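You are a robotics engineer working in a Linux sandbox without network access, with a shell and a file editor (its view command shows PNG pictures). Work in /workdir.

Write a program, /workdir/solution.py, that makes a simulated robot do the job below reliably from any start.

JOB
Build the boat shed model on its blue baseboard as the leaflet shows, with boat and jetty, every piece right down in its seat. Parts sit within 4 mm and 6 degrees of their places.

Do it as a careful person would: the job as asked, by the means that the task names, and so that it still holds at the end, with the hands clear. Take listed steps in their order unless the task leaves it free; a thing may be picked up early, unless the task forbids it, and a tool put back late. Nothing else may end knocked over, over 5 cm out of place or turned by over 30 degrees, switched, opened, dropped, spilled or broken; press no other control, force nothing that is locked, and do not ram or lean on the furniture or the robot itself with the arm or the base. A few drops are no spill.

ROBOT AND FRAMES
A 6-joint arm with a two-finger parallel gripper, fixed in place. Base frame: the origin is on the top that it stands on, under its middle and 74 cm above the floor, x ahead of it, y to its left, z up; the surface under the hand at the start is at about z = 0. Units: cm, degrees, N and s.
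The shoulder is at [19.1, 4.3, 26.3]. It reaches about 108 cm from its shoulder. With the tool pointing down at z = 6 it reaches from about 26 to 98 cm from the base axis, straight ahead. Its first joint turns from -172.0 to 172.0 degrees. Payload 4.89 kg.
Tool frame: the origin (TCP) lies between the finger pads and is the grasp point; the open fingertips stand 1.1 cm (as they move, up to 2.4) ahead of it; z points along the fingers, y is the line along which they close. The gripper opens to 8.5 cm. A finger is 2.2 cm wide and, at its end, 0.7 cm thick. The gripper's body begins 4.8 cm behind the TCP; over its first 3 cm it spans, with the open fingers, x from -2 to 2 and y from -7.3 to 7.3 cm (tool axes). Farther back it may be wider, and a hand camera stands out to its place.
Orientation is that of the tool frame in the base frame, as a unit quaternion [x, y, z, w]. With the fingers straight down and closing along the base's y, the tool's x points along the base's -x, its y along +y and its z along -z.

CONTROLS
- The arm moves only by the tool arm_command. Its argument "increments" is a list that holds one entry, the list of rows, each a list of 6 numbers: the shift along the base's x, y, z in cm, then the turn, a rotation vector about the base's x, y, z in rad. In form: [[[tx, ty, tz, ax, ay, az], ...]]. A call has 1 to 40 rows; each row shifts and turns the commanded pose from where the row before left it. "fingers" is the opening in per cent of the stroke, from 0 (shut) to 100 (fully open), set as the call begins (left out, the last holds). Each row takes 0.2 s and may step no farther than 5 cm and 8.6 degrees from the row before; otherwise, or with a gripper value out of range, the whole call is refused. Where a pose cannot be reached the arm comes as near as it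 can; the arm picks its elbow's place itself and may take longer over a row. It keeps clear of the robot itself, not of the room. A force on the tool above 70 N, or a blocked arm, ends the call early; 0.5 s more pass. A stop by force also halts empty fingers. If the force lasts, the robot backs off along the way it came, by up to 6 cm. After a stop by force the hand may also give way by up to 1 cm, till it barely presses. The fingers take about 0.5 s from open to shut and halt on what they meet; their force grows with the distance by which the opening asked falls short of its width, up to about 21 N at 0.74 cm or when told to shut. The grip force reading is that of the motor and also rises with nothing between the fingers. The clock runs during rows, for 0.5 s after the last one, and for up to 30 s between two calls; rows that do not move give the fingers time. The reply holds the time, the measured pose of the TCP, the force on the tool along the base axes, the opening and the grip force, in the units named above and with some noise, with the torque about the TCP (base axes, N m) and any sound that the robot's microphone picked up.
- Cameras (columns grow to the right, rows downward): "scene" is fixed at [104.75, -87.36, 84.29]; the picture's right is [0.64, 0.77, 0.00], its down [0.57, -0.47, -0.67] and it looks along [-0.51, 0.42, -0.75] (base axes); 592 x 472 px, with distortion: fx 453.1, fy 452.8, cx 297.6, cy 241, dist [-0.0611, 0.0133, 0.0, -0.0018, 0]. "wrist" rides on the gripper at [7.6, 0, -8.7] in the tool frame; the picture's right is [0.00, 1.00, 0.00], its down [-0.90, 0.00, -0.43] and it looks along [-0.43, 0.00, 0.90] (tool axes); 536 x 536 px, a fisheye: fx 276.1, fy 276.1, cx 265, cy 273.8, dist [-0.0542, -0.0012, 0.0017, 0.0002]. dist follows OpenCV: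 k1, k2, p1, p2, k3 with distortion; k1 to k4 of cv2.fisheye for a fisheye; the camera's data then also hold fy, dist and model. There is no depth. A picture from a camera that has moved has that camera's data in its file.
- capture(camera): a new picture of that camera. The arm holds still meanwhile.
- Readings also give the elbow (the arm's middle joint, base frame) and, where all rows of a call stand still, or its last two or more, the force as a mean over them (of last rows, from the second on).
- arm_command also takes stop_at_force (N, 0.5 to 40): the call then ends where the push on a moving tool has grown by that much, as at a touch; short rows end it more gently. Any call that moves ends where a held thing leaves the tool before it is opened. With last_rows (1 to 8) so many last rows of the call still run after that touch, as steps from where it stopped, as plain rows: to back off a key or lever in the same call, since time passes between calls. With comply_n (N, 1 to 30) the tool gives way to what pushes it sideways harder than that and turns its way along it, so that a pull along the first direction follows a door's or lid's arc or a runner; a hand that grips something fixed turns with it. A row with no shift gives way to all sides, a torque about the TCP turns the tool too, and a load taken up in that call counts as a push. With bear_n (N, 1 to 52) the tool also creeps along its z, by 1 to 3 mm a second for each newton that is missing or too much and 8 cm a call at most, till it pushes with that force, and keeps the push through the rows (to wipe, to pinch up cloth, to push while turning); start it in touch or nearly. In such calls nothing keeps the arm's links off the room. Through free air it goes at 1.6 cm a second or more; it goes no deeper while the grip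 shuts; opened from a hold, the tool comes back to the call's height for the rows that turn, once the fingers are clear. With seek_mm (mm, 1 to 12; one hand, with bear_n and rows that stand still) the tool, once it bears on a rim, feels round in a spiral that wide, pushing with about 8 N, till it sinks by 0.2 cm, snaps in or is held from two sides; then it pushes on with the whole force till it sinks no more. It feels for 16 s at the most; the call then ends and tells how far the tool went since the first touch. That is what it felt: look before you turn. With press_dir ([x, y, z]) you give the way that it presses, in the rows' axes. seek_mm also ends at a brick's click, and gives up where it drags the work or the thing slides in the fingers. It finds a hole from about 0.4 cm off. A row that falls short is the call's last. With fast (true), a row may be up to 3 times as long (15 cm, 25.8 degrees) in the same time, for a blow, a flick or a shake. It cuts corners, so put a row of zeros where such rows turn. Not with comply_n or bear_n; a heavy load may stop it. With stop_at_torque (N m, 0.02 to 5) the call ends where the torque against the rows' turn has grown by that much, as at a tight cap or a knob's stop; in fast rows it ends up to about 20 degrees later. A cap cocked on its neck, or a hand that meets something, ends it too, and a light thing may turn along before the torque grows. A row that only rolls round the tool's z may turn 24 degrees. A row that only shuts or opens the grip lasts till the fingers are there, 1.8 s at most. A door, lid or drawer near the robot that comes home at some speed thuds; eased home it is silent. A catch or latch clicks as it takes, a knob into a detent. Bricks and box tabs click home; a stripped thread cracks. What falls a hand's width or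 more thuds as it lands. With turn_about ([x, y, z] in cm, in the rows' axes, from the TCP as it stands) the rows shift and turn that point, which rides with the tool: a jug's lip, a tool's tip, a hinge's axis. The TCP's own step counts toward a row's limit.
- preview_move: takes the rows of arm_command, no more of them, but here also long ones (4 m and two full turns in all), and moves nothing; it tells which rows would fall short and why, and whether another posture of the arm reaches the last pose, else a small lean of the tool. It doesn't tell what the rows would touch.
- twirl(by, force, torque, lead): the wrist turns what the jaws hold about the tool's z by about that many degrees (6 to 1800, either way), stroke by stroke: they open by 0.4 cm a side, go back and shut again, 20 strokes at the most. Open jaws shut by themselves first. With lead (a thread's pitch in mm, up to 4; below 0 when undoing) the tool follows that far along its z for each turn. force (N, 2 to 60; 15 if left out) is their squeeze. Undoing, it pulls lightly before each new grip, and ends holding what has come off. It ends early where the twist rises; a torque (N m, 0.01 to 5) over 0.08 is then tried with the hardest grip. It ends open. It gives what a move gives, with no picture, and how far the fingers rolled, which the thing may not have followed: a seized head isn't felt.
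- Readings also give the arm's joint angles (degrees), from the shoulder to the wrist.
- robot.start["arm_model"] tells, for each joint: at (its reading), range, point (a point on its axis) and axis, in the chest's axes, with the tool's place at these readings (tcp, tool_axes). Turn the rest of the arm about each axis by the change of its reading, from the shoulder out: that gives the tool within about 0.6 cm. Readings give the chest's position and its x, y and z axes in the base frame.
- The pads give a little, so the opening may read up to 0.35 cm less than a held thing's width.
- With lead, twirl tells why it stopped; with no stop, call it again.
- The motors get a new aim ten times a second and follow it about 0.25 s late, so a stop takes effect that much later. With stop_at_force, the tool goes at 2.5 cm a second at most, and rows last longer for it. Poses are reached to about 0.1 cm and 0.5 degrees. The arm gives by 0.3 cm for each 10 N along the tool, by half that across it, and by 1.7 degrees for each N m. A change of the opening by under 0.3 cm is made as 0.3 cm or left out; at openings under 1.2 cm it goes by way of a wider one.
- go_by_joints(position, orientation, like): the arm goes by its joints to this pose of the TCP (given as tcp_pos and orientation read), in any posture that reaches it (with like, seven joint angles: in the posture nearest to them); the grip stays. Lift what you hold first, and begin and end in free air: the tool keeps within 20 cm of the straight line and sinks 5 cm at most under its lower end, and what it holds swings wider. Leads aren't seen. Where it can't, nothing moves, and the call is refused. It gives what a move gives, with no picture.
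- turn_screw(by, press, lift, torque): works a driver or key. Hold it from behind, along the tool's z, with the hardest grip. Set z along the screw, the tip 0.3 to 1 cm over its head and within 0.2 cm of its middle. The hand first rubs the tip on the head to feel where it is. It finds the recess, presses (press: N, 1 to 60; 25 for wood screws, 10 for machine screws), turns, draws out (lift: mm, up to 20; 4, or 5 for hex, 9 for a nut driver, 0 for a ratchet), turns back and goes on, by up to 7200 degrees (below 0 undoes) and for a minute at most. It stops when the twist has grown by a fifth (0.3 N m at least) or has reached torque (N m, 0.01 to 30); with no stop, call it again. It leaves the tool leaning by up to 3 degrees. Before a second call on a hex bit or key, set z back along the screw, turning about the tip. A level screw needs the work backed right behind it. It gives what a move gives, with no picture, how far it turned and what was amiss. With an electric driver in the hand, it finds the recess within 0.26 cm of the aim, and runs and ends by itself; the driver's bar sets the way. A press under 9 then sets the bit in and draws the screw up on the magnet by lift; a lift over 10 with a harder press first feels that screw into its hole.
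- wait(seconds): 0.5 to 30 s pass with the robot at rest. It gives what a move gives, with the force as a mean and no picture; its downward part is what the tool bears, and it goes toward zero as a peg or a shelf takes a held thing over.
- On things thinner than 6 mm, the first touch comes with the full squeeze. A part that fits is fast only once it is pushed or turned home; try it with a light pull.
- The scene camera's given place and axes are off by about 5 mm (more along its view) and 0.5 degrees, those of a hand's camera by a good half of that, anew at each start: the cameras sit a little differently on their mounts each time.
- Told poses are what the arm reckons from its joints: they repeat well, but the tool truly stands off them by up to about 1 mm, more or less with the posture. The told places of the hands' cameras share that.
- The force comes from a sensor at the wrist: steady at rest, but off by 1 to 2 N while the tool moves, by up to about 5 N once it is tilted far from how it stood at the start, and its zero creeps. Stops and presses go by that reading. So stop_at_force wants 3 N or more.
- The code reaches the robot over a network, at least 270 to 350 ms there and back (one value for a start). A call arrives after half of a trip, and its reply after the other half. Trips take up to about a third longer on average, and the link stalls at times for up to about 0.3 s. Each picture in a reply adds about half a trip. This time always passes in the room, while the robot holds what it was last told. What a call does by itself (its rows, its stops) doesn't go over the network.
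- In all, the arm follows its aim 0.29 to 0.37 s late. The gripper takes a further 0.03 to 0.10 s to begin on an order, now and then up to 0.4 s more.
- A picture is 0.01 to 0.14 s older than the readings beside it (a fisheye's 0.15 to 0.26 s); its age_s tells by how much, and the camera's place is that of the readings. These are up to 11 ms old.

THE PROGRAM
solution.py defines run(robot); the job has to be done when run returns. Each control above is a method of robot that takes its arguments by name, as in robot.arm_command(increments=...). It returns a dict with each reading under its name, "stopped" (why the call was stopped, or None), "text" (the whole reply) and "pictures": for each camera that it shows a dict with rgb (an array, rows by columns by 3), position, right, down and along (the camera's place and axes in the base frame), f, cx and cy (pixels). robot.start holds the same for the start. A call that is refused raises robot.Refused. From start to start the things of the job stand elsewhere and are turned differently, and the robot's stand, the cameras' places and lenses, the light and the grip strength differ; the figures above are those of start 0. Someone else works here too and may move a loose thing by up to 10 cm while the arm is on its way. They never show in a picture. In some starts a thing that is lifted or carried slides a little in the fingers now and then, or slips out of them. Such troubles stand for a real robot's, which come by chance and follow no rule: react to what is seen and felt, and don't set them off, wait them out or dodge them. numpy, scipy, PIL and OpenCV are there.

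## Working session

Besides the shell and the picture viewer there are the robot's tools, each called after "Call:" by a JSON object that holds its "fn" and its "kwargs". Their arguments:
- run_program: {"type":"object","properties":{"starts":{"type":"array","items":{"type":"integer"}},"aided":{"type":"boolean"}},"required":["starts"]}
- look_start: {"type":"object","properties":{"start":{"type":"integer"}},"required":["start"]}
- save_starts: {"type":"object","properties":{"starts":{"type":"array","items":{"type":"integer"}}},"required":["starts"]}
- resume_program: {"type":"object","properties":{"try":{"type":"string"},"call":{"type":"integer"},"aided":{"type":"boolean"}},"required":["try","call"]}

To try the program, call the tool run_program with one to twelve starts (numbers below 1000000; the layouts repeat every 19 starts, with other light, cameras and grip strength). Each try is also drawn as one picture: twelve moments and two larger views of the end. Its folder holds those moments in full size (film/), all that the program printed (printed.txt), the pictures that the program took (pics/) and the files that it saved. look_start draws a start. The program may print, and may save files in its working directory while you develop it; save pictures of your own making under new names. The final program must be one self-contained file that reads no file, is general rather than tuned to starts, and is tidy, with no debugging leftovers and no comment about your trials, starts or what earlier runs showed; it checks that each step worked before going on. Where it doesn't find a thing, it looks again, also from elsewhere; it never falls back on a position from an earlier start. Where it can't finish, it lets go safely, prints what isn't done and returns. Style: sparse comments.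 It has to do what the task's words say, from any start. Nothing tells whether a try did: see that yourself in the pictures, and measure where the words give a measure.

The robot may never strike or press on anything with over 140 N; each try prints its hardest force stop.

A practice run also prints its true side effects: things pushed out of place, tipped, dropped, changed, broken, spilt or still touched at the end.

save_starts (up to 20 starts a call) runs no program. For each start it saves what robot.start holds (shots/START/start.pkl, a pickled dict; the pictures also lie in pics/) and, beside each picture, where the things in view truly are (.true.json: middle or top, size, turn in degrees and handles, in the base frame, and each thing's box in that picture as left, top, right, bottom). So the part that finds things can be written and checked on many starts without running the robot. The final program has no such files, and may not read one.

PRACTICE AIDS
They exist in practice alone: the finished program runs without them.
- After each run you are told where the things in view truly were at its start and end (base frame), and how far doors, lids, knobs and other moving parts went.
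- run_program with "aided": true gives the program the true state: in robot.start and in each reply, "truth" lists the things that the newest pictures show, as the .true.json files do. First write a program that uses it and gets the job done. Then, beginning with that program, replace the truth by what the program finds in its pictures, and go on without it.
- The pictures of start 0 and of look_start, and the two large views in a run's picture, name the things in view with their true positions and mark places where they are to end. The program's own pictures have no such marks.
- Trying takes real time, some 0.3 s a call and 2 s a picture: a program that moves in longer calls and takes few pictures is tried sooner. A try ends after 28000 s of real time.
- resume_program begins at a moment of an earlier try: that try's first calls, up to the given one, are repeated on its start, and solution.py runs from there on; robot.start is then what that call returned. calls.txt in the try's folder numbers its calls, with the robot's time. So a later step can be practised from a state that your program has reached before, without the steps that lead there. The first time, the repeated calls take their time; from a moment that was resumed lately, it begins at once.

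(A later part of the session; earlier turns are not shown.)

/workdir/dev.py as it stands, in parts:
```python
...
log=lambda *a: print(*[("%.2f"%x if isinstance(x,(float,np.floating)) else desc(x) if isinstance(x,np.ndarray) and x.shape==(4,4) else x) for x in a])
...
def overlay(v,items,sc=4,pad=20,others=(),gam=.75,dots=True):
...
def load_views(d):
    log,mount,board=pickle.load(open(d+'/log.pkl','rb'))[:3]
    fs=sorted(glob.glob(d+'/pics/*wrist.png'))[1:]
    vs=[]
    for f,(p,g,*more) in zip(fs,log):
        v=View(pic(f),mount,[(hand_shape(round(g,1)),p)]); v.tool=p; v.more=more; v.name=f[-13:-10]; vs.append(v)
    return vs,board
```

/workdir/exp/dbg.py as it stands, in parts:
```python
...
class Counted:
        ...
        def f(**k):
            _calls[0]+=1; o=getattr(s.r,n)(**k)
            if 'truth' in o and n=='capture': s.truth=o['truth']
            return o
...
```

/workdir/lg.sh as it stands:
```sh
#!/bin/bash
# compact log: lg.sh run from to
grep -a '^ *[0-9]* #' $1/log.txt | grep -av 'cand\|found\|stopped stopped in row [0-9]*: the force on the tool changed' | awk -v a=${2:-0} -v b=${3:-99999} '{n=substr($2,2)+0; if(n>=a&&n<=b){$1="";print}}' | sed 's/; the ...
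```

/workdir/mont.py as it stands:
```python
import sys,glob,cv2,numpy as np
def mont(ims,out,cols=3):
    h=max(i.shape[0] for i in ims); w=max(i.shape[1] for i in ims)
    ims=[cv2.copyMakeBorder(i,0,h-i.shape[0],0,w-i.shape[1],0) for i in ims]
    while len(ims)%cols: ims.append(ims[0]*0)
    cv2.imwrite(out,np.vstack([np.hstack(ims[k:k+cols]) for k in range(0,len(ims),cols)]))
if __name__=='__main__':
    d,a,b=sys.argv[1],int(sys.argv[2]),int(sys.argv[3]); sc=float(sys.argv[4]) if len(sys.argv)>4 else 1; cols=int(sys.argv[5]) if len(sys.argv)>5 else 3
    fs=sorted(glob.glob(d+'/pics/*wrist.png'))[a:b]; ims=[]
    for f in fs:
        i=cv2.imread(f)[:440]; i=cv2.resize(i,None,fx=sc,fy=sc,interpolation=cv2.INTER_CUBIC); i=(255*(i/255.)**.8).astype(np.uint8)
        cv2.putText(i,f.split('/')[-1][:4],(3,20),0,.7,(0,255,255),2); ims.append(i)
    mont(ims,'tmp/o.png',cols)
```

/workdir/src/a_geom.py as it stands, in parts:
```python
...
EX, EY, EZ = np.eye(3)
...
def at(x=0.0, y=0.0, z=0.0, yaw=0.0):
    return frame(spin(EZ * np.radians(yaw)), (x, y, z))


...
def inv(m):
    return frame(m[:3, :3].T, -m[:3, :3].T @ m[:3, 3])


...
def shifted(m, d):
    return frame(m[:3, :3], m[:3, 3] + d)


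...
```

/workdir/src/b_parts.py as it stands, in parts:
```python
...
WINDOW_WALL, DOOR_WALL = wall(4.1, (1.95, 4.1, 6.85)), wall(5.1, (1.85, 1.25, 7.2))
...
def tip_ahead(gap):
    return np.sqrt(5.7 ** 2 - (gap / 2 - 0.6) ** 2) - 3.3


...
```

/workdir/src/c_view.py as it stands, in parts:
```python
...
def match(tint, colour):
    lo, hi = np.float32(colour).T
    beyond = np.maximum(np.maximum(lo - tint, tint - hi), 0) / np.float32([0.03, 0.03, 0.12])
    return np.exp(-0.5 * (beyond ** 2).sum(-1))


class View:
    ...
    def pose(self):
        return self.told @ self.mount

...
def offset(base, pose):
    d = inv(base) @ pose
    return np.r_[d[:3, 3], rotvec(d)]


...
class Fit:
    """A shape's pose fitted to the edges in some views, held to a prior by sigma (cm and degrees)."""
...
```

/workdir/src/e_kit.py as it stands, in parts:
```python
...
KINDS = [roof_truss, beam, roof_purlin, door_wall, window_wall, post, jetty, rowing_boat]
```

```bash
cd /workdir; for d in runs/015_*; do echo == $d; grep -a 'TROUBLE\|DROP\|SLID\|NOT FOUND\|REGAINED\|in rack' $d/log.txt | cut -c1-260; done
```

```text
== runs/015_start19
 811 #376 TROUBLE no post was found
1114 #478 SLID
1294 #524 SLID
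1709 #637 TROUBLE the purlin is not where it was
1743 #648 NOT FOUND []
    _regain(b,p); log('REGAINED',b.parts[-1].pose,near(b.arm,p)); del b.survey
    log('NOT FOUND',near(b.arm,p)); raise SystemError('not found')
== runs/015_start20
 269 #134 SLID
 361 #178 TROUBLE the door wall would not go into its seat
 497 #245 SLID
 515 #259 SLID
 692 #332 SLID
1603 #581 TROUBLE the purlin slipped out of the fingers
1603 #581 DROP at [25.49 -16.77 2.98 | yaw 140.8 tilt -0.2 -0.2] home [25.54 -16.77 0.00 | yaw 141.1 tilt 0.0 0.0]
1632 #589 REGAINED [25.57 -16.78 0.00 | yaw 140.3 tilt 0.0 0.0] []
1691 #606 SLID
== runs/015_start21
 182 #83 TROUBLE the jetty is not where it was
 193 #89 REGAINED [80.85 -70.20 0.00 | yaw 36.9 tilt 0.0 0.0] [([80.8, -70.1, 1.9], -143.0, 0, [0.0, 3.8])]
 386 #189 TROUBLE no boat was found
 490 #251 TROUBLE no boat was found
 597 #313 TROUBLE no boat was found
 731 #375 TROUBLE no boat was found
 885 #437 TROUBLE no boat was found
1050 #499 TROUBLE no boat was found
1221 #561 TROUBLE no boat was found
1401 #623 TROUBLE no boat was found
1574 #685 TROUBLE no boat was found
1752 #747 TROUBLE no boat was found
== runs/015_start22
 325 #152 SLID
 395 #181 SLID
 457 #209 TROUBLE the window wall would not go into its seat
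 534 #249 TROUBLE the window wall would not go into its seat
 904 #373 TROUBLE the post slipped out of the fingers
 904 #373 DROP at [46.30 -65.41 14.23 | yaw 102.5 tilt 0.1 0.2] home [49.25 -71.66 0.40 | yaw 43.0 tilt 0.0 0.0]
 919 #379   in rack [-0.35 1.37 -0.37 | yaw 11.7 tilt 14.3 12.5] 0.39 269 0.38
 931 #382   in rack [-0.56 -0.00 0.29 | yaw 3.4 tilt 14.0 20.6] 0.25 539 0.27
 932 #382 NOT FOUND [([52.6, -75.0, 6.2], 135.0, 0, [0.4, 12.0]), ([47.5, -67.9, 7.6], 116.0, 0, [1.8, 13.4]), ([56.0, -71.6, 6.2], 135.0, 0, [0.4, 12.0])]
    _regain(b,p); log('REGAINED',b.parts[-1].pose,near(b.arm,p)); del b.survey
    log('NOT FOUND',near(b.arm,p)); raise SystemError('not found')
== runs/015_start28
 349 #175 SLID
 428 #213 TROUBLE the window wall would not go into its seat
 516 #261 TROUBLE the window wall would not go into its seat
 598 #302 TROUBLE the window wall would not go into its seat
 717 #346 TROUBLE the window wall would not go into its seat
 825 #384 TROUBLE the window wall would not go into its seat
 889 #408 SLID
1124 #486 TROUBLE the post slipped out of the fingers
1124 #486 DROP at [39.01 -60.44 14.24 | yaw 138.1 tilt -0.1 0.0] home [52.63 -68.34 0.40 | yaw 42.4 tilt 0.0 0.0]
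1137 #492   in rack [0.29 0.06 0.10 | yaw 13.7 tilt -12.2 0.1] 0.30 487 0.13
1148 #495   in rack [0.26 1.20 0.29 | yaw 2.4 tilt -14.8 -15.3] 0.33 648 0.17
1148 #495 NOT FOUND [([29.8, -56.6, 6.8], 143.0, 0, [1.0, 12.6]), ([41.6, -66.2, 3.5], 143.0, 80, [1.8, 5.3]), ([37.8, -62.6, 6.8], 143.0, 0, [1.0, 12.6])]
    _regain(b,p); log('REGAINED',b.parts[-1].pose,near(b.arm,p)); del b.survey
    log('NOT FOUND',near(b.arm,p)); raise SystemError('not found')
== runs/015_start29
 153 #71 SLID
 463 #216 TROUBLE the window wall would not go into its seat
 600 #268 TROUBLE the window wall would not go into its seat
 751 #316 TROUBLE the window wall would not go into its seat
 922 #362 TROUBLE the window wall would not go into its seat
1127 #412 TROUBLE the window wall would not go into its seat
1299 #459 TROUBLE the window wall would not go into its seat
1459 #500 TROUBLE the window wall would not go into its seat
1657 #545 TROUBLE the window wall would not go into its seat
1841 #587 TROUBLE the window wall would not go into its seat
== runs/015_start31
== runs/015_start35
 144 #72 SLID
 221 #109 TROUBLE the boat was drawn nearer
 237 #117 REGAINED [68.12 -79.54 0.00 | yaw 174.4 tilt 0.0 0.0] [([68.1, -79.5, 1.2], 174.0, 0, [0.0, 2.3])]
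 613 #310 TROUBLE the post slipped out of the fingers
 613 #310 DROP at [52.13 -66.85 14.15 | yaw 64.1 tilt -0.2 0.0] home [56.00 -71.67 0.40 | yaw 45.1 tilt 0.0 0.0]
 624 #316   in rack [0.24 0.57 0.21 | yaw -2.8 tilt 1.0 7.5] 0.43 492 0.71
 635 #319   in rack [0.10 -0.25 -0.09 | yaw 0.4 tilt -6.1 13.6] 0.37 468 0.41
 635 #319 NOT FOUND [([52.6, -75.0, 6.2], 135.0, 0, [0.4, 12.0]), ([54.3, -69.9, 7.6], 142.0, 0, [1.8, 13.4])]
    _regain(b,p); log('REGAINED',b.parts[-1].pose,near(b.arm,p)); del b.survey
    log('NOT FOUND',near(b.arm,p)); raise SystemError('not found')
```

```bash
cd /workdir; for d in runs/015_*; do echo == $d; grep -a -B3 'SLID' $d/log.txt | grep -av '^--\|SLID' | awk '{$1="";print}' | cut -c1-90; done
```

```text
== runs/015_start19
 #478 truth-est [ 0.08 0.06 -0. ] tilt 6 0.33
 #478 hold [ 0.07 -0.04 0.02 0. -0.33 0.4 ] 0.48 171 [0.27 0.49 0.05]
 #478 hold [ 0.1 -0.04 0.01 0. -5.62 -0.08] 0.94 158 [0.87 0.94 0.88]
 #524 truth-est [-0. 0.06 -0.01] tilt 5 0.19
 #524 hold [-0.01 -0.02 0. 0.01 -0.29 -0.14] 0.48 170 [0.28 0.48 0.04]
 #524 hold [ 0.04 -0.02 -0.02 -0. -5.1 -0.04] 0.91 157 [0.8 0.91 0.82]
== runs/015_start20
 #134 truth-est [-0.01 0.01 0. ] tilt 0 0.18
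 #134 hold [ 0.04 0.05 0.04 0.06 -0.06 0.16] 0.70 166 [1. 1. 1.]
 #134 hold [ 0.04 0.12 0.06 0.1 -0.08 -0.6 ] 0.83 186 [1. 0.99 1. ]
 #245 truth-est [ 0.03 -0.08 0.01] tilt 0 0.22
 #245 hold [-0.05 0.06 -0.02 0.06 0.06 -0.23] 0.57 195 [1. 1. 1.]
 #245 hold [-0.04 0.1 -0.04 0.35 0.1 0.19] 0.74 181 [0.99 1. 1. ]
 #259 truth-est [ 0.11 0.01 -0.01] tilt 0 0.44
 #259 hold [ 0.01 0.12 -0.01 -0.68 0.2 -0.28] 0.65 223 [0.93 0.99 0.88]
 #259 hold [0. 0.12 0. 0.38 0.13 0.28] 0.77 181 [0.99 1. 1. ]
 #332 truth-est [ 0.07 -0.02 -0.08] tilt 0 0.01
 #332 hold [-0.04 0.03 -0.01 -0.5 0.33 0.12] 0.65 154 [0.81 0.9 0.51]
 #332 hold [-0.05 0.09 -0.03 0.1 -0.49 0.09] 0.96 155 [1. 1. 1.]
 #603 board [0.06 0.03 -0.02 | yaw -0.0 tilt -0.0 -0.0] 0.97 197 [1. 0.97 0.98]
 #606 hold [-0. 0.08 -0. 0.03 0.16 0.09] 0.79 121 [0. 0.18 0.11]
 #606 hold [-0.14 0.08 -0.01 0.02 0.93 0.1 ] 1.00 120 [1. 1. 1.]
== runs/015_start21
== runs/015_start22
 #152 truth-est [0.11 0.03 0.61] tilt 0 0.09
 #152 hold [ 0.01 0.02 0.01 -0.01 0.53 0.04] 0.62 157 [0.25 0.03 0.4 ]
 #152 hold [ 0.02 0.03 0.55 0.1 -0.4 -0.06] 0.88 132 [1. 1. 1.]
 #181 truth-est [0.02 0.02 0.44] tilt 1 0.23
 #181 hold [ 0.04 -0.02 -0. 0.28 0.15 0.08] 0.65 155 [0.27 0.06 0.45]
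 #181 hold [ 0.14 -0.02 0.13 0.32 1.29 -0.02] 0.83 152 [1. 1. 1.]
== runs/015_start28
 #175 truth-est [-0.11 -0.04 0.34] tilt 1 0.14
 #175 hold [ 0.06 0.05 0. 0.24 0.23 -0.07] 0.62 163 [0.23 0.04 0.42]
 #175 hold [ 0.31 0.05 -0.05 0.2 3. -0.1 ] 0.76 161 [1. 1. 0.99]
 #408 truth-est [-0.41 -0.05 0.42] tilt 3 0.10
 #408 hold [-0.04 0. -0.01 0.05 -0.24 -0.06] 0.71 162 [0.77 0.97 0.64]
 #408 hold [-0.31 -0. 0.31 0.18 -2.91 0.12] 0.83 158 [0.99 1. 1. ]
== runs/015_start29
 #71 truth-est [ 0.07 -0.03 0.38] tilt 1 0.20
 #71 hold [ 0.01 -0.01 0.06 0.04 1.03 -0.06] 0.48 152 [0.23 0.71 0.51]
 #71 hold [ 0.05 -0.01 0.29 0.05 -0.94 -0.12] 0.87 154 [0.84 0.96 0.97]
== runs/015_start31
== runs/015_start35
 #72 truth-est [0.06 0.07 0.09] tilt 6 0.20
 #72 hold [ 0.02 -0.01 -0.05 -0.17 0.01 0.25] 0.64 163 [0.41 0.5 0.53]
 #72 hold [-0.06 -0.01 -0.13 -0.02 -0.23 0.19] 0.80 164 [0.74 0.48 0.44]
```

```bash
cd /workdir; ./lg.sh runs/015_start29 170 200 110 | grep -v 'board'; echo; ./lg.sh runs/015_start20 130 150 110 | grep -v 'board'; echo;  ./lg.sh runs/015_start20 178 200 110 | grep -v 'board\|hold'
```

```text
 #170 gripped 0.59 [0.3 0.1 0.2] [0.02 0.06 0.05 | yaw -0.0 tilt -0.1 -0.2]
 #174 truth-est [-0.04 0.01 0.02] tilt 0 0.20
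 #174 hold [-0.04 0.02 0.03 0.29 0.1 0.12] 0.84 159 [1. 1. 1.]
 #174 hold [-0.05 0.02 0.06 0.29 0.05 0.15] 0.83 159 [1. 1. 1.]
 #177 truth-est [-0.01 -0. 0.05] tilt 0 0.12
 #177 hold [-0.06 -0.02 0. 0.21 -0.14 0.17] 0.76 159 [0.94 0.67 0.93]
 #177 hold [-0.08 -0.02 0.06 0.19 -0.11 0.22] 0.79 159 [1. 1. 1.]
 #178 aimed [-0. -0.01 1.49 -0. -0.04 1.49]
 #179 down 0.00 [-0.02 -0.02 0.32 -0.02 -0.05 0.32] [-0.2 0.9 0.7]
 #180 push [-0.02 -0.01 0.32 -0.02 -0.04 0.32] [-0.2 1. 0.7]
 #181 truth-est [ 0.04 -0.05 0.32] tilt 0 0.27
 #181 hold [ 0.01 -0.03 0. 0.33 -0.32 -0.04] 0.79 159 [0.89 0.32 0.87]
 #181 hold [ 0.04 -0.03 0.15 0.34 1.16 -0.01] 0.82 155 [1. 1. 1.]
 #181 seated [ 0.04 -0.01 0.3 0.04 -0. 0.29] [-0.2 1. 0.7]
 #183 truth-est [-0.02 0. 0.36] tilt 0 0.08
 #183 hold [ 0.04 -0.01 0.01 0.24 -0.29 -0.2 ] 0.77 159 [0.89 0.32 0.87]
 #183 hold [ 0.23 -0.02 -0.14 0.2 2.39 -0.21] 0.82 159 [1. 1. 0.99]
 #184 aimed [-0.03 -0.02 1.4 -0.03 -0.01 1.39]
 #185 down 0.00 [0.04 0.02 0.31 0.04 0.03 0.3 ] [-0.6 0.5 0.4]
 #186 push [0.04 0.02 0.31 0.04 0.03 0.3 ] [-0.5 0.3 0.4]
 #187 truth-est [-0.09 -0.06 0.31] tilt 0 0.18
 #187 hold [ 0.04 0.03 0. 0.29 -0.32 -0.1 ] 0.81 159 [0.89 0.32 0.87]
 #187 hold [-0.05 0.02 0.31 0.3 0.01 0.1 ] 0.81 157 [1. 1. 1.]
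 #187 seated [0.03 0.05 0.32 0.03 0.04 0.3 ] [-0.5 0.3 0.4]
 #189 truth-est [-0.06 -0.1 0.33] tilt 0 0.06
 #189 hold [ 0.09 -0.03 -0. 0.3 -0.3 0.18] 0.81 159 [0.92 0.49 0.9 ]
 #189 hold [ 0.3 -0.04 -0.14 0.09 2.82 0.15] 0.70 159 [0.97 0.84 0.96]
 #191 aimed [ 0.14 0.03 1.41 0.14 -0.01 1.4 ]
 #192 down 0.00 [0.09 0.05 0.33 0.09 0.01 0.31] [-1. 0. 0.]
 #193 push [0.08 0.07 0.33 0.08 0.03 0.31] [-1. 0. 0.1]
 #194 truth-est [-0.11 0. 0.31] tilt 0 0.03
 #194 hold [ 0.03 0.01 0. 0.26 -0.4 -0.01] 0.80 159 [0.89 0.32 0.87]
 #194 hold [0.06 0. 0.15 0.32 1.17 0.04] 0.85 155 [1. 1. 1.]
 #194 seated [0.06 0.03 0.33 0.06 0.01 0.3 ] [-1. 0. 0.1]
 #196 truth-est [-0.07 -0.08 0.27] tilt 0 0.14
 #196 hold [ 0.02 -0.06 -0. 0.23 -0.33 0.25] 0.75 164 [0.89 0.32 0.87]
 #196 hold [ 0.15 -0.04 0.06 0.2 2.4 -0.18] 0.80 157 [1. 1. 1.]

 #130 gripped 0.61 [-0.6 0.5 0.4] [-0.01 0.04 -0.04 | yaw 0.5 tilt 0.2 -0.0]
 #134 truth-est [-0.01 0.01 0. ] tilt 0 0.18
 #134 hold [ 0.04 0.05 0.04 0.06 -0.06 0.16] 0.70 166 [1. 1. 1.]
 #134 hold [ 0.04 0.12 0.06 0.1 -0.08 -0.6 ] 0.83 186 [1. 0.99 1. ]
 #134 SLID
 #137 truth-est [-0.05 -0.09 0. ] tilt 0 0.34
 #137 hold [-0.01 0.03 -0.02 -0.02 -0.02 -0.34] 0.84 187 [1. 0.98 1. ]
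 #137 hold [-0.01 0.03 -0.03 0.03 -0.02 -0.35] 0.85 190 [1. 0.98 1. ]
 #139 aimed [ 0.03 -0.01 1.51 -0.03 -0.01 1.51]
 #140 down 0.00 [ 0. -0.01 1.17 -0.06 -0.01 1.15] [-1. 0. 0.9]
 #141 truth-est [-0.06 -0.14 -0.03] tilt 0 0.26
 #141 hold [-0.01 0.05 -0.02 0.01 0.03 -0.24] 0.85 187 [1. 0.98 1. ]
 #141 hold [-0.01 0.08 -0.03 -0.31 0.03 -0.53] 0.87 256 [1. 0.98 1. ]
 #141 seated [ 0. -0.02 1.16 -0.07 -0.02 1.16] [-1. 0. 0.9]
 #143 truth-est [-0.09 -0.15 -0.06] tilt 0 0.35
 #143 hold [ 0.01 0.03 -0.01 -0.03 -0.06 -0.27] 0.84 186 [1. 0.98 1. ]
 #143 hold [ 0.01 0.03 -0.02 0.03 -0.06 -0.27] 0.84 188 [1. 0.98 1. ]

 #178 TROUBLE the door wall would not go into its seat
 #182 truth-est [-0.02 -0.22 -0.04] tilt 0 0.13
 #185 truth-est [-0.02 -0.18 -0.01] tilt 0 0.20
 #190 aimed [0.06 0.03 1.46 0.01 0.03 1.46]
 #191 down 0.00 [ 0.03 -0.01 1.16 -0.02 -0.01 1.16] [-0.8 -0.2 0.8]
 #192 truth-est [-0.04 -0.11 -0.03] tilt 0 0.15
 #192 seated [ 0.05 0.03 1.16 -0.01 0.03 1.15] [-0.8 -0.2 0.8]
 #194 truth-est [ 0. -0.09 -0.06] tilt 0 0.12
 #199 aimed [ 0.01 -0.01 1.48 -0.06 -0.01 1.47]
 #200 down 0.00 [-0. -0. 1.17 -0.07 -0. 1.15] [-0.7 -0.4 0.8]
```

```bash
cd /workdir; cat >> dev.py <<'E'
def call_views(d):
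    vs,board=load_views(d)
    calls=[int(l.split()[0]) for l in open(d+'/calls.txt') if 'capture' in l]
    allp=sorted(glob.glob(d+'/pics/*.png'))[2:]
    m={f[-13:-10]:c for c,f in zip(calls,allp) if f.endswith('wrist.png')}
    return {m[v.name]:v for v in vs}
E
cat > t22.py <<'E'
from dev import *
V=call_views('runs/015_start20')
ims=[]
for c in (134,141):
    v=V[c]; h=V[134].more[0] if c==134 else v.more[0]
    for dots in (False,True):
        e=overlay(v,[(DOOR_WALL,v.tool@h)],sc=700,pad=25,dots=dots); ims.append(e)
mont(ims,'tmp/o.png',4)
E
python3 t22.py
```

```text
(no output)
```

View /workdir/tmp/o.png

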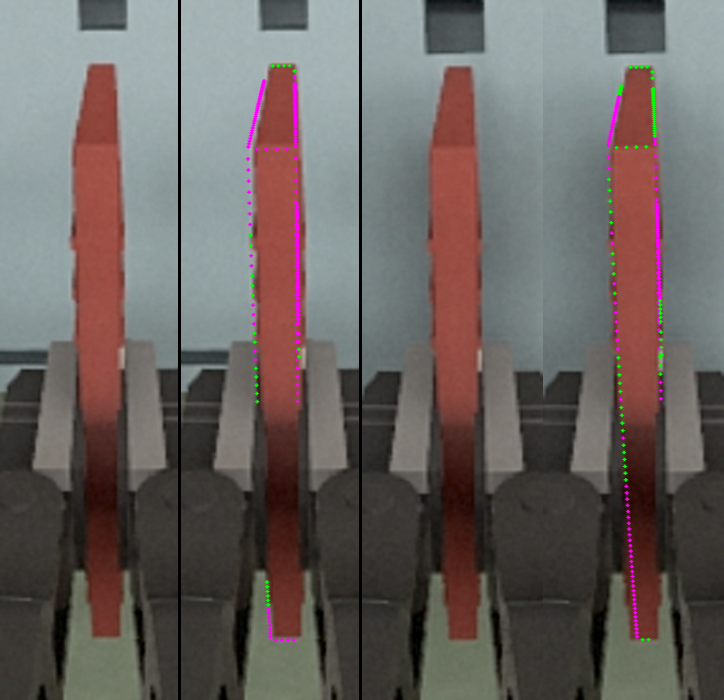

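```bash
cd /workdir; cat > hv.py <<'E'
from dev import *
import re
NAMES={k.name:k for k in KINDS}
def held_views(d):
    """(call, kind, view, pick index, truth-est, truth tilt)"""
    V=call_views(d); out=[]; kind=None; n=0; tr={}
    L=[l.split() for l in open(d+'/log.txt',errors='ignore') if re.match(r' *\d+ #',l)]
    plans=[(int(l[1][1:]),NAMES[' '.join(l[3:5]) if l[4]=='wall' else l[3]]) for l in L if l[2]=='plan']
    for l in L:
        if l[2]=='truth-est':
            x=' '.join(l[3:]).replace('[',' ').replace(']',' ').split(); tr[int(l[1][1:])]=(np.array(x[:3],float),float(x[4]))
    for c,v in sorted(V.items()):
        if v.more[0] is not None:
            i=max(i for i,(pc,k) in enumerate(plans) if pc<c)
            out.append((c,plans[i][1],v,i,tr.get(c)))
    return out
E
cat > t23.py <<'E'
from hv import *
for r in sys.argv[1:]:
    d='runs/'+r; seen=set(); o=[]
    for c,k,v,i,tr in held_views(d):
        if i in seen: continue
        seen.add(i); h=v.more[0]
        if abs(h[1,1])<.9998: continue
        h=shifted(h,-EY*h[1,3]); w={'jetty':3.2,'boat':3.8}.get(k.name,1)
        pivot=v.tool@at(z=tip_ahead(w)-1); pose=v.tool@h
        f=Fit([v],k.shape,pose,(.1,.3,.3,.02,2,.02),(),(0,.2,.4,0,2,0),pivot)
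        g=Fit([v],k.shape,f.pose,(.1,.3,.3,1,2,1),(),None,pivot)
        a=offset(pivot,f.pose@inv(pose)@pivot); b=offset(pivot,g.pose@inv(pose)@pivot)
        o.append('%s %.2f(%.2f %.1f %.1f)'%(k.name[:2],a[1],b[1],b[3]*57,b[5]*57))
    print(r,' '.join(o))
E
python3 t23.py 015_start20 015_start19 015_start29 015_start35 015_start28
```

```text
015_start20 je -0.07(-0.03 2.7 -1.5) je 0.03(0.04 0.3 -0.3) bo 0.00(0.00 -0.3 -0.1) do 0.06(0.15 0.2 -1.0) wi 0.07(0.09 0.5 0.3) wi 0.15(0.12 0.5 0.3) po 0.07(0.07 0.5 -0.0) po 0.06(0.06 -0.0 0.4) po 0.06(0.06 0.2 0.4) po 0.06(0.05 -0.1 0.3) po 0.09(0.09 0.1 -0.1) po 0.05(0.05 -0.0 0.2) be 0.08(0.08 -0.1 -0.1) be 0.07(0.08 -0.0 -0.2) tr 0.06(0.06 0.1 -0.1) tr 0.07(0.08 0.1 -0.1) tr 0.04(0.05 0.4 0.0) pu 0.07(0.07 0.0 0.1) pu 0.05(0.05 -0.1 0.1) pu 0.07(0.06 -0.0 0.1)
015_start19 je -0.02(-0.01 -0.1 -0.1) bo 0.09(0.08 1.3 0.1) bo -0.03(-0.02 -0.2 -0.3) do 0.03(0.11 0.2 -0.8) wi -0.02(-0.03 0.4 0.2) wi -0.01(-0.02 0.4 0.2) po -0.05(-0.05 -0.5 0.1) po -0.06(-0.06 0.3 0.1) po -0.01(-0.01 0.2 0.1) po 0.01(0.01 -0.1 -0.2) po -0.04(-0.04 0.3 -0.4) po -0.04(-0.04 0.3 -0.1) be -0.05(-0.02 0.1 -0.4) be -0.07(-0.02 -0.0 -0.4) tr 0.04(0.04 0.1 -0.0) tr 0.02(0.03 0.1 -0.2) tr 0.02(0.03 0.3 -0.2)
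015_start29 je -0.02(-0.01 0.3 -0.2) bo 0.20(0.16 -1.0 1.0) bo -0.03(-0.03 -0.2 -0.3) do 0.04(0.04 0.0 -0.0) wi -0.05(-0.05 0.4 0.2) wi 0.02(0.01 0.4 0.2)
015_start35 je 0.11(0.10 0.0 0.0) je 0.07(0.07 0.3 -0.1) bo 0.02(0.03 -0.0 -0.1) bo 0.03(0.04 -0.4 -0.4) do 0.05(0.04 0.0 0.0) wi 0.04(0.04 0.2 -0.1) wi 0.05(0.05 0.4 0.0) po 0.03(0.03 -0.0 0.2) po 0.03(0.04 0.2 0.1) po 0.03(0.03 0.4 0.2) po 0.07(0.07 0.0 0.3)
015_start28 je -0.03(-0.02 -0.5 -0.2) je 0.02(0.02 0.2 -0.2) bo 0.03(0.03 0.2 -0.2) bo 0.03(0.04 -0.3 -0.1) do -0.00(0.01 0.2 -0.1) wi 0.05(0.05 0.4 -0.0) wi 0.03(0.03 0.4 0.0) po 0.03(0.03 -0.2 -0.0) po 0.01(0.01 0.3 -0.0)
```

```bash
cd /workdir; grep -a 'calib\|board_in' runs/015_start31/log.txt | head -9 | cut -c1-130; grep -ah 'calib \[' runs/01[45]*/log.txt | awk '{print $12}' | tr '\n' ' '; echo; grep -ah 'calib fits' runs/01[45]*/log.txt | cut -c15-60 | tr '\n' ' '; echo; grep -a 'cand boat' runs/015_start21/log.txt | head -5; grep -a 'cand post\|found post' runs/015_start19/log.txt | cut -c1-120 | head -24;  ./lg.sh runs/015_start19 630 650 130 | tail -8
```

```text
   6 #4   board_in [37.19 -51.61 2.89 | yaw 124.1 tilt -0.4 0.1] 1.00 612
  25 #16 calib fits [0.89 0.85 0.65 0.64]
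  32 #20   board_in [37.22 -51.64 2.90 | yaw 124.1 tilt -0.3 0.0] 1.00 612
  49 #32 calib fits [0.92 0.86 0.65 0.6 ]
  57 #36   board_in [37.21 -51.63 2.89 | yaw 124.1 tilt -0.3 0.0] 1.00 612
  75 #48 calib fits [0.82 0.83 0.64 0.66]
  82 #52   board_in [37.19 -51.60 2.90 | yaw 124.1 tilt -0.3 0.1] 0.99 612
 102 #64 calib fits [0.9  0.8  0.65 0.63]
    self.calibrate()
-0.1] 0.0] -0.1] -0.0] -0.1] 0.0] -0.0] 0.0] -0.1] 0.0] 
 fits [0.99 1.   1.   1.  ]  fits [0.88 0.84 0.8  0.71]  fits [0.99 0.98 0.99 0.98]  fits [0.95 0.9  0.94 0.92]  fits [1. 1. 1. 1.]  fits [0.87 0.84 0.79 0.72]  fits [0.99 0.95 0.97 0.96]  fits [1.   1.   1.   0.99]  fits [0.98 0.93 0.97 0.94]  fits [0.89 0.85 0.65 0.64]  fits [0.92 0.86 0.65 0.6 ]  fits [0.82 0.83 0.64 0.66]  fits [0.9  0.8  0.65 0.63]  fits [0.98 0.95 0.91 0.92] 
 141 #60   cand boat [1.30 -51.50 -0.04 | yaw -81.8 tilt -0.0 0.1] 0.50 567 [0.79 0.43] 0.70
 344 #171   cand boat [-12.13 -48.08 0.02 | yaw -169.3 tilt -0.0 -0.0] 0.50 279 [0.27 0.59] 0.83
 344 #171   cand boat [1.27 -51.48 -0.04 | yaw -81.3 tilt 0.0 0.0] 0.45 555 [0.75 0.39] 0.74
 678 #357   cand boat [3.14 -52.25 0.04 | yaw 93.7 tilt 0.0 -0.1] 0.46 517 [0.37 0.4 ] 0.82
 836 #419   cand boat [1.25 -51.48 -0.06 | yaw -81.6 tilt -0.0 0.1] 0.47 568 [0.75 0.42] 0.69
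  79 #38   cand post [52.51 -75.03 0.41 | yaw 45.2 tilt -0.1 -0.0] 0.72 1369 [0.78 0.74] 1.00
  79 #38 found post [52.51 -75.03 0.41 | yaw 45.2 tilt -0.1 -0.0] 0.72
  79 #38   cand post [49.27 -65.05 0.41 | yaw 46.3 tilt -0.2 0.2] 0.69 1548 [0.71 0.71] 1.00
  79 #38 found post [49.27 -65.05 0.41 | yaw 46.3 tilt -0.2 0.2] 0.69
  79 #38   cand post [49.19 -71.71 0.43 | yaw 45.1 tilt -0.1 -0.0] 0.68 1367 [0.78 0.72] 1.00
  79 #38 found post [49.19 -71.71 0.43 | yaw 45.1 tilt -0.1 -0.0] 0.68
  79 #38   cand post [52.58 -68.33 0.40 | yaw 46.0 tilt -0.0 -0.0] 0.67 1609 [0.73 0.72] 1.00
  79 #38 found post [52.58 -68.33 0.40 | yaw 46.0 tilt -0.0 -0.0] 0.67
 124 #60   cand post [55.86 -71.65 0.34 | yaw 48.6 tilt -0.0 -0.1] 0.68 1241 [0.71 0.73] 1.00
 124 #60 found post [55.86 -71.65 0.34 | yaw 48.6 tilt -0.0 -0.1] 0.68
 124 #60   cand post [45.84 -68.39 0.38 | yaw 48.1 tilt 0.0 0.1] 0.57 1288 [0.62 0.64] 1.00
 125 #60   cand post [45.84 -68.39 0.38 | yaw 48.1 tilt 0.0 0.1] 0.57 1288 [0.62 0.64] 1.00
 912 #420   cand post [45.82 -68.39 0.40 | yaw 47.8 tilt 0.1 0.1] 0.67 1209 [0.68 0.69] 1.00
 912 #420 found post [45.82 -68.39 0.40 | yaw 47.8 tilt 0.1 0.1] 0.67
 #631 board [-0.01 0.03 0.03 | yaw 0.0 tilt -0.0 -0.0] 1.00 214 [1. 1. 1.]
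 #631 seated [ 0.09 0.02 -0.04 -0.07 0.02 -0.03] [ 1.2 -0.2 1.1]
 #634 board [0.03 -0.02 -0.01 | yaw 0.0 tilt 0.0 0.0] 0.98 231 [0.98 1. 1. ]
 #634 after [-0.02 -0.00 -0.04 | yaw -0.7 tilt -0.1 -0.1] 0.99 0.93
 #637 refit purlin [-0.08 -0.29 0.02 | yaw 0.1 tilt 0.0 0.0] 0.55 338 [0.68 0.56 0.34 0.09 0.26 0.49] 0.88
 #637 TROUBLE the purlin is not where it was
 #648 NOT FOUND []
 #648 Traceback (most recent call last):
```

```bash
cd /workdir && ls && wc -l src/*.py exp/*.py && cat build.sh && cat src/a_geom.py src/b_parts.py
```

```text
__pycache__
build.sh
cam.py
crop.py
dev.py
exp
grid.py
hv.py
kin.py
lg.sh
lib0.py
mont.py
pics
runs
shots
solution.py
src
src_bak1
start0
t1.py
t10.py
t11.py
t12.py
t13.py
t14.py
t15.py
t16.py
t17.py
t18.py
t19.py
t2.py
t20.py
t21.py
t22.py
t23.py
t3.py
t4.py
t5.py
t6.py
t7.py
t8.py
t9.py
tmp
  187 src/a_geom.py
   81 src/b_parts.py
  305 src/c_view.py
  223 src/d_arm.py
  110 src/e_kit.py
  529 src/f_job.py
   18 exp/dbg.py
   36 exp/e1.py
   22 exp/e2.py
   26 exp/e3.py
   16 exp/e4.py
   25 exp/e5.py
   34 exp/e6.py
   19 exp/e7.py
   29 exp/e8.py
 1660 total
#!/bin/bash
# ./build.sh [exp files] : dev build with logging ; ./build.sh final : stripped build
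cd /workdir
if [ "$1" = final ]; then cat src/*.py | grep -v '#D$' > solution.py; else cat src/*.py exp/dbg.py $@ > solution.py; fi
python3 -m py_compile solution.py
import copy
import functools
import itertools

import cv2
import numpy as np
from scipy import ndimage
from scipy.spatial import ConvexHull
from scipy.spatial.transform import Rotation

EX, EY, EZ = np.eye(3)


# ---------------------------------------------------------------- frames

def frame(rot=None, pos=(0, 0, 0)):
    m = np.eye(4)
    if rot is not None:
        m[:3, :3] = rot
    m[:3, 3] = pos
    return m


def spin(vec):
    return Rotation.from_rotvec(vec).as_matrix()


def rotvec(rot):
    return Rotation.from_matrix(rot[:3, :3]).as_rotvec()


def at(x=0.0, y=0.0, z=0.0, yaw=0.0):
    return frame(spin(EZ * np.radians(yaw)), (x, y, z))


def turned(axis, deg):
    return frame(spin(axis * np.radians(deg)))


def inv(m):
    return frame(m[:3, :3].T, -m[:3, :3].T @ m[:3, 3])


def apply(m, pts):
    return np.asarray(pts, float) @ m[:3, :3].T + m[:3, 3]


def unit(v):
    return v / (np.linalg.norm(v, axis=-1, keepdims=True) + 1e-12)


def wrap(deg, period=360.0):
    return (deg + period / 2) % period - period / 2


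def heading(v):
    return np.degrees(np.arctan2(v[1], v[0]))


def yaw_of(m):
    return heading(m[:3, 0])


def tilt_of(m):
    return np.degrees(np.arccos(np.clip(m[2, 2], -1, 1)))


def shifted(m, d):
    return frame(m[:3, :3], m[:3, 3] + d)


def raised(m, z):
    return shifted(m, EZ * (z - m[2, 3]))


def apart(a, b):
    return np.linalg.norm(a[:3, 3] - b[:3, 3]), np.degrees(np.linalg.norm(rotvec(inv(a) @ b)))


# ---------------------------------------------------------------- shapes

def box(x0, x1, y0, y1, z0, z1):
    return np.array(list(itertools.product((x0, x1), (y0, y1), (z0, z1))), float)


def slab(outline, axis, lo, hi):
    return np.array([np.insert(np.array(p, float), axis, h) for p in outline for h in (lo, hi)])


def rect(x, y, dx, dy, z):
    return [(x + a * dx / 2, y + b * dy / 2, z) for a, b in ((-1, -1), (1, -1), (1, 1), (-1, 1))]


def ring(x, y, r, z, n=12):
    r = r / np.cos(np.pi / n)
    return [(x + r * np.cos(a), y + r * np.sin(a), z) for a in np.arange(n) * 2 * np.pi / n]


def along(a, b, step):
    a, b = np.array(a, float), np.array(b, float)
    length = np.linalg.norm(b - a)
    n = max(1, int(round(length / step)))
    s = 0.5 + (np.arange(n) + 0.5 - n / 2) / n * max(0.0, 1 - 0.1 / length)
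    return a + s[:, None] * (b - a), np.tile(unit(b - a), (n, 1))


def skin(solids, step=0.6):
    """Points spread over the faces of convex solids."""
    pts = []
    for solid in solids:
        for tri in solid[ConvexHull(solid).simplices]:
            n = int(np.linalg.norm(tri - tri[[1, 2, 0]], axis=1).max() / step) + 1
            mix = [(i, j, n - i - j) for i in range(n + 1) for j in range(n + 1 - i)]
            pts.append(np.array(mix) @ tri / n)
    pts = np.vstack(pts)
    thinned = pts[np.unique(np.rint(pts / (step * 0.8)), axis=0, return_index=True)[1]]
    return np.vstack([thinned, *solids])


class Shape:
    """Convex solids, upright rods and outlines drawn on faces, with points along their edges."""
    colour = None

    def __init__(self, solids, rods=(), loops=(), step=0.3, creases=True):
        rod_solids = [np.array(ring(x, y, r * 0.9, z0, 8) + ring(x, y, r * 0.9, z1, 8))
                      for x, y, r, z0, z1 in rods]
        hulls = [ConvexHull(s) for s in list(solids) + rod_solids]
        planes = [np.unique(h.equations.round(6) + 0.0, axis=0) for h in hulls]
        most = max(map(len, planes))
        self.planes = np.array([p[np.arange(most) % len(p)] for p in planes])
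        self.solids = [h.points for h in hulls]
        self.corners = np.vstack(self.solids)
        self.lo, self.hi = self.corners.min(0), self.corners.max(0)
        self.middle = (self.lo + self.hi) / 2
        rows = [np.zeros((0, 7))]
        for hull in hulls[:len(solids) if creases else 0]:
            for pts, tan in self._edges(hull, step):
                rows.append(np.c_[pts, tan, np.zeros(len(pts))][self._is_crease(pts, tan[0])])
        for loop in loops:
            for a, b in zip(loop, loop[1:] + loop[:1]):
                pts, tan = along(a, b, step)
                rows.append(np.c_[pts, tan, np.zeros(len(pts))])
        for x, y, r, z0, z1 in rods:
            pts, tan = along((x, y, z0), (x, y, z1), step / 2)
            rows += [np.c_[pts, tan, np.full(len(pts), side)] for side in (r, -r)]
        self.edge = np.repeat(np.arange(len(rows)), [len(r) for r in rows])
        rows = np.vstack(rows)
        self.pts, self.tan, self.radius = rows[:, :3], rows[:, 3:6], rows[:, 6]

    @staticmethod
    def _edges(hull, step):
        for i, (face, others) in enumerate(zip(hull.simplices, hull.neighbors)):
            for k, j in enumerate(others):
                if j > i and hull.equations[i, :3] @ hull.equations[j, :3] < 0.94:
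                    yield along(*hull.points[np.delete(face, k)], step)

    def _is_crease(self, pts, tan):
        a = unit(np.cross(tan, EX if abs(tan[0]) < 0.7 else EY))
        ang = (np.arange(36) + 0.5) * np.pi / 18
        around = 0.02 * (np.cos(ang)[:, None] * a + np.sin(ang)[:, None] * np.cross(tan, a))
        inside = self.depth((pts[:, None] + around).reshape(-1, 3)) > -1e-4
        return inside.reshape(len(pts), -1).mean(1) < 0.45

    def skin(self):
        return skin(self.solids)

    def moved(self, m):
        other = copy.copy(self)
        normals = self.planes[..., :3] @ m[:3, :3].T
        other.planes = np.dstack([normals, self.planes[..., 3] - normals @ m[:3, 3]])
        other.pts, other.tan = apply(m, self.pts), self.tan @ m[:3, :3].T
        return other

    def depth(self, pts):
        return -(pts @ self.planes[..., :3].transpose(0, 2, 1) + self.planes[:, None, :, 3]).max(2).min(0)

    def hides(self, pts, eye, grow):
        """Which of the points lie behind this shape, grown by a margin, as seen from the eye."""
        normals, offsets = self.planes[..., :3], self.planes[..., 3] - grow
        start = (normals @ eye + offsets)[:, None]
        slope = (pts - eye) @ normals.transpose(0, 2, 1)
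        slope[np.abs(slope) < 1e-9] = 1e-9
        t = -start / slope
        enter = np.where(slope < 0, t, 0).max(2)
        leave = np.where(slope > 0, t, 1).min(2)
        return (np.maximum(enter, 0) < np.minimum(leave, 1)).any(0)


# ---------------------------------------------------------------- the kit
# Each part's origin is under its middle, x along its length. The baseboard's is on its top face.

SOCKETS = [(x, y) for y in (8.5, -3.5) for x in (-10, 0, 10)]
BOARD = Shape([box(-14.5, 14.5, -10, 10, -3, 0)], creases=False, loops=(
    [rect(0, 0, 29, 20, 0)]
    + [rect(x, y, 1.48, 1.48, 0) for x, y in SOCKETS]
    + [rect(-5, 8.5, 6.08, 0.68, 0), rect(5, 8.5, 6.08, 0.68, 0), rect(-10, 2.5, 0.68, 6.08, 0)]
    + [ring(x, y, 0.35, 0, 8) for x in (1.2, 11.2) for y in (-6.5, -8.3)]))
POST = Shape([box(-0.7, 0.7, -0.7, 0.7, 0, 9.5)], rods=[(0, 0, 0.34, 9.5, 11.35)], step=0.15)
BEAM = Shape([box(-11.8, 11.8, -0.9, 0.9, 0, 1.2)], loops=[ring(x, 0, 0.38, 1.2) for x in (-10, 0, 10)], step=0.25)


def wall(half, trim):
    x, z0, z1 = trim
    return Shape([box(-half, half, -0.3, 0.3, 1.2, 8.4), box(-3, 3, -0.3, 0.3, 0, 1.3)],
                 loops=[[(-x, y, z0), (x, y, z0), (x, y, z1), (-x, y, z1)] for y in (-0.33, 0.33)], step=0.15)


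def truss():
    def roof(x):
        return 1.2 + 0.7 * (8.5 - x)
    half = [[(8.5, 1.2), (5.25, roof(5.25)), (5.25, 1.37), (5.5, 1.2)],
            [(5.5, 1.2), (5.5, 3.0), (3.95, 3.0), (3.95, 2.28)],
            [(3.95, 2.28), (3.95, roof(3.95)), (0.65, roof(0.65)), (0.65, 4.6)]]
    solids = [box(-8.5, 8.5, -0.7, 0.7, 0, 1.2), box(-0.65, 0.65, -0.7, 0.7, 1.2, 5.8)]
    solids += [slab([(s * x, z) for x, z in part], 1, -0.7, 0.7) for part in half for s in (-1, 1)]
    return Shape(solids, step=0.25)


def purlin():
    feet = [(-12.5, -10.75), (-9.25, -0.75), (0.75, 9.25), (10.75, 12.5)]
    return Shape([box(-12.5, 12.5, -0.6, 0.6, 0.4, 1.9)] + [box(a, b, -0.6, 0.6, 0, 0.5) for a, b in feet], step=0.25)


def boat():
    def around(side, z):
        return [(x, y, z) for x, y in side] + [(x, -y, z) for x, y in side[-2::-1]]
    rim = around([(-5.95, 1.4), (-2.95, 1.9), (0.65, 1.9), (3.55, 1.15), (5.95, 0)], 2.3)
    well = around([(-5.65, 1.15), (-2.93, 1.6), (0.61, 1.6), (3.45, 0.87), (5.25, 0)], 2.3)
    band = around([(-5.95, 1.34), (-2.95, 1.82), (0.65, 1.82), (3.32, 1.1), (5.53, 0)], 0.8)
    keel = around([(-5.95, 1.31), (-2.95, 1.78), (0.65, 1.78), (3.19, 1.08), (5.3, 0)], 0)
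    return Shape([np.array(rim + keel)], loops=[rim, well, band, keel], creases=False, step=0.2)


WINDOW_WALL, DOOR_WALL = wall(4.1, (1.95, 4.1, 6.85)), wall(5.1, (1.85, 1.25, 7.2))
TRUSS, PURLIN, BOAT = truss(), purlin(), boat()
JETTY = Shape([box(-6.45, 6.45, -1.6, 1.6, 3.0, 3.8)],
              rods=[(x, y, 0.3, 0.1, 3.0) for x in (-5, 5) for y in (-0.9, 0.9)], step=0.2)


# ---------------------------------------------------------------- the hand

def tip_ahead(gap):
    return np.sqrt(5.7 ** 2 - (gap / 2 - 0.6) ** 2) - 3.3


def hand_solids(gap):
    g, tip = gap / 2, tip_ahead(gap)
    solids = [box(-1.6, 1.6, -4.2, 4.2, -9, -5.3), box(-3.75, 3.75, -4.2, 4.2, -14, -8)]
    for s in (-1, 1):
        outer = [(g + 0.15, tip - 4.0), (g + 2.9, tip - 4.0), (max(g + 3.2, 5.9), tip - 7.2), (4, -9), (g + 0.15, -6)]
        inner = [(g + 0.1, tip - 5.3), (g + 1.4, tip - 4.9), (2, -9), (0.6, -9), (0.6, -6.5)]
        solids += [box(-1.1, 1.1, s * (g + 0.02), s * (g + 0.7), tip - 4.0, tip),
                   box(-0.8, 0.8, s * (g + 0.7), s * (g + 1.45), tip - 4.0, tip - 0.65),
                   slab([(s * y, z) for y, z in outer], 0, -1.4, 1.4),
                   slab([(s * y, z) for y, z in inner], 0, -1.95, 1.95)]
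    return solids


@functools.lru_cache(maxsize=None)
def hand_shape(gap):
    return Shape(hand_solids(gap), creases=False)


@functools.lru_cache(maxsize=None)
def hand_skin(gap):
    fittings = [box(3.5, 9.8, -1.6, 1.6, -12, -8.1), box(-7.2, -3.5, -2, 2, -13.5, -8.3)]
    return skin(hand_solids(gap) + fittings)
```

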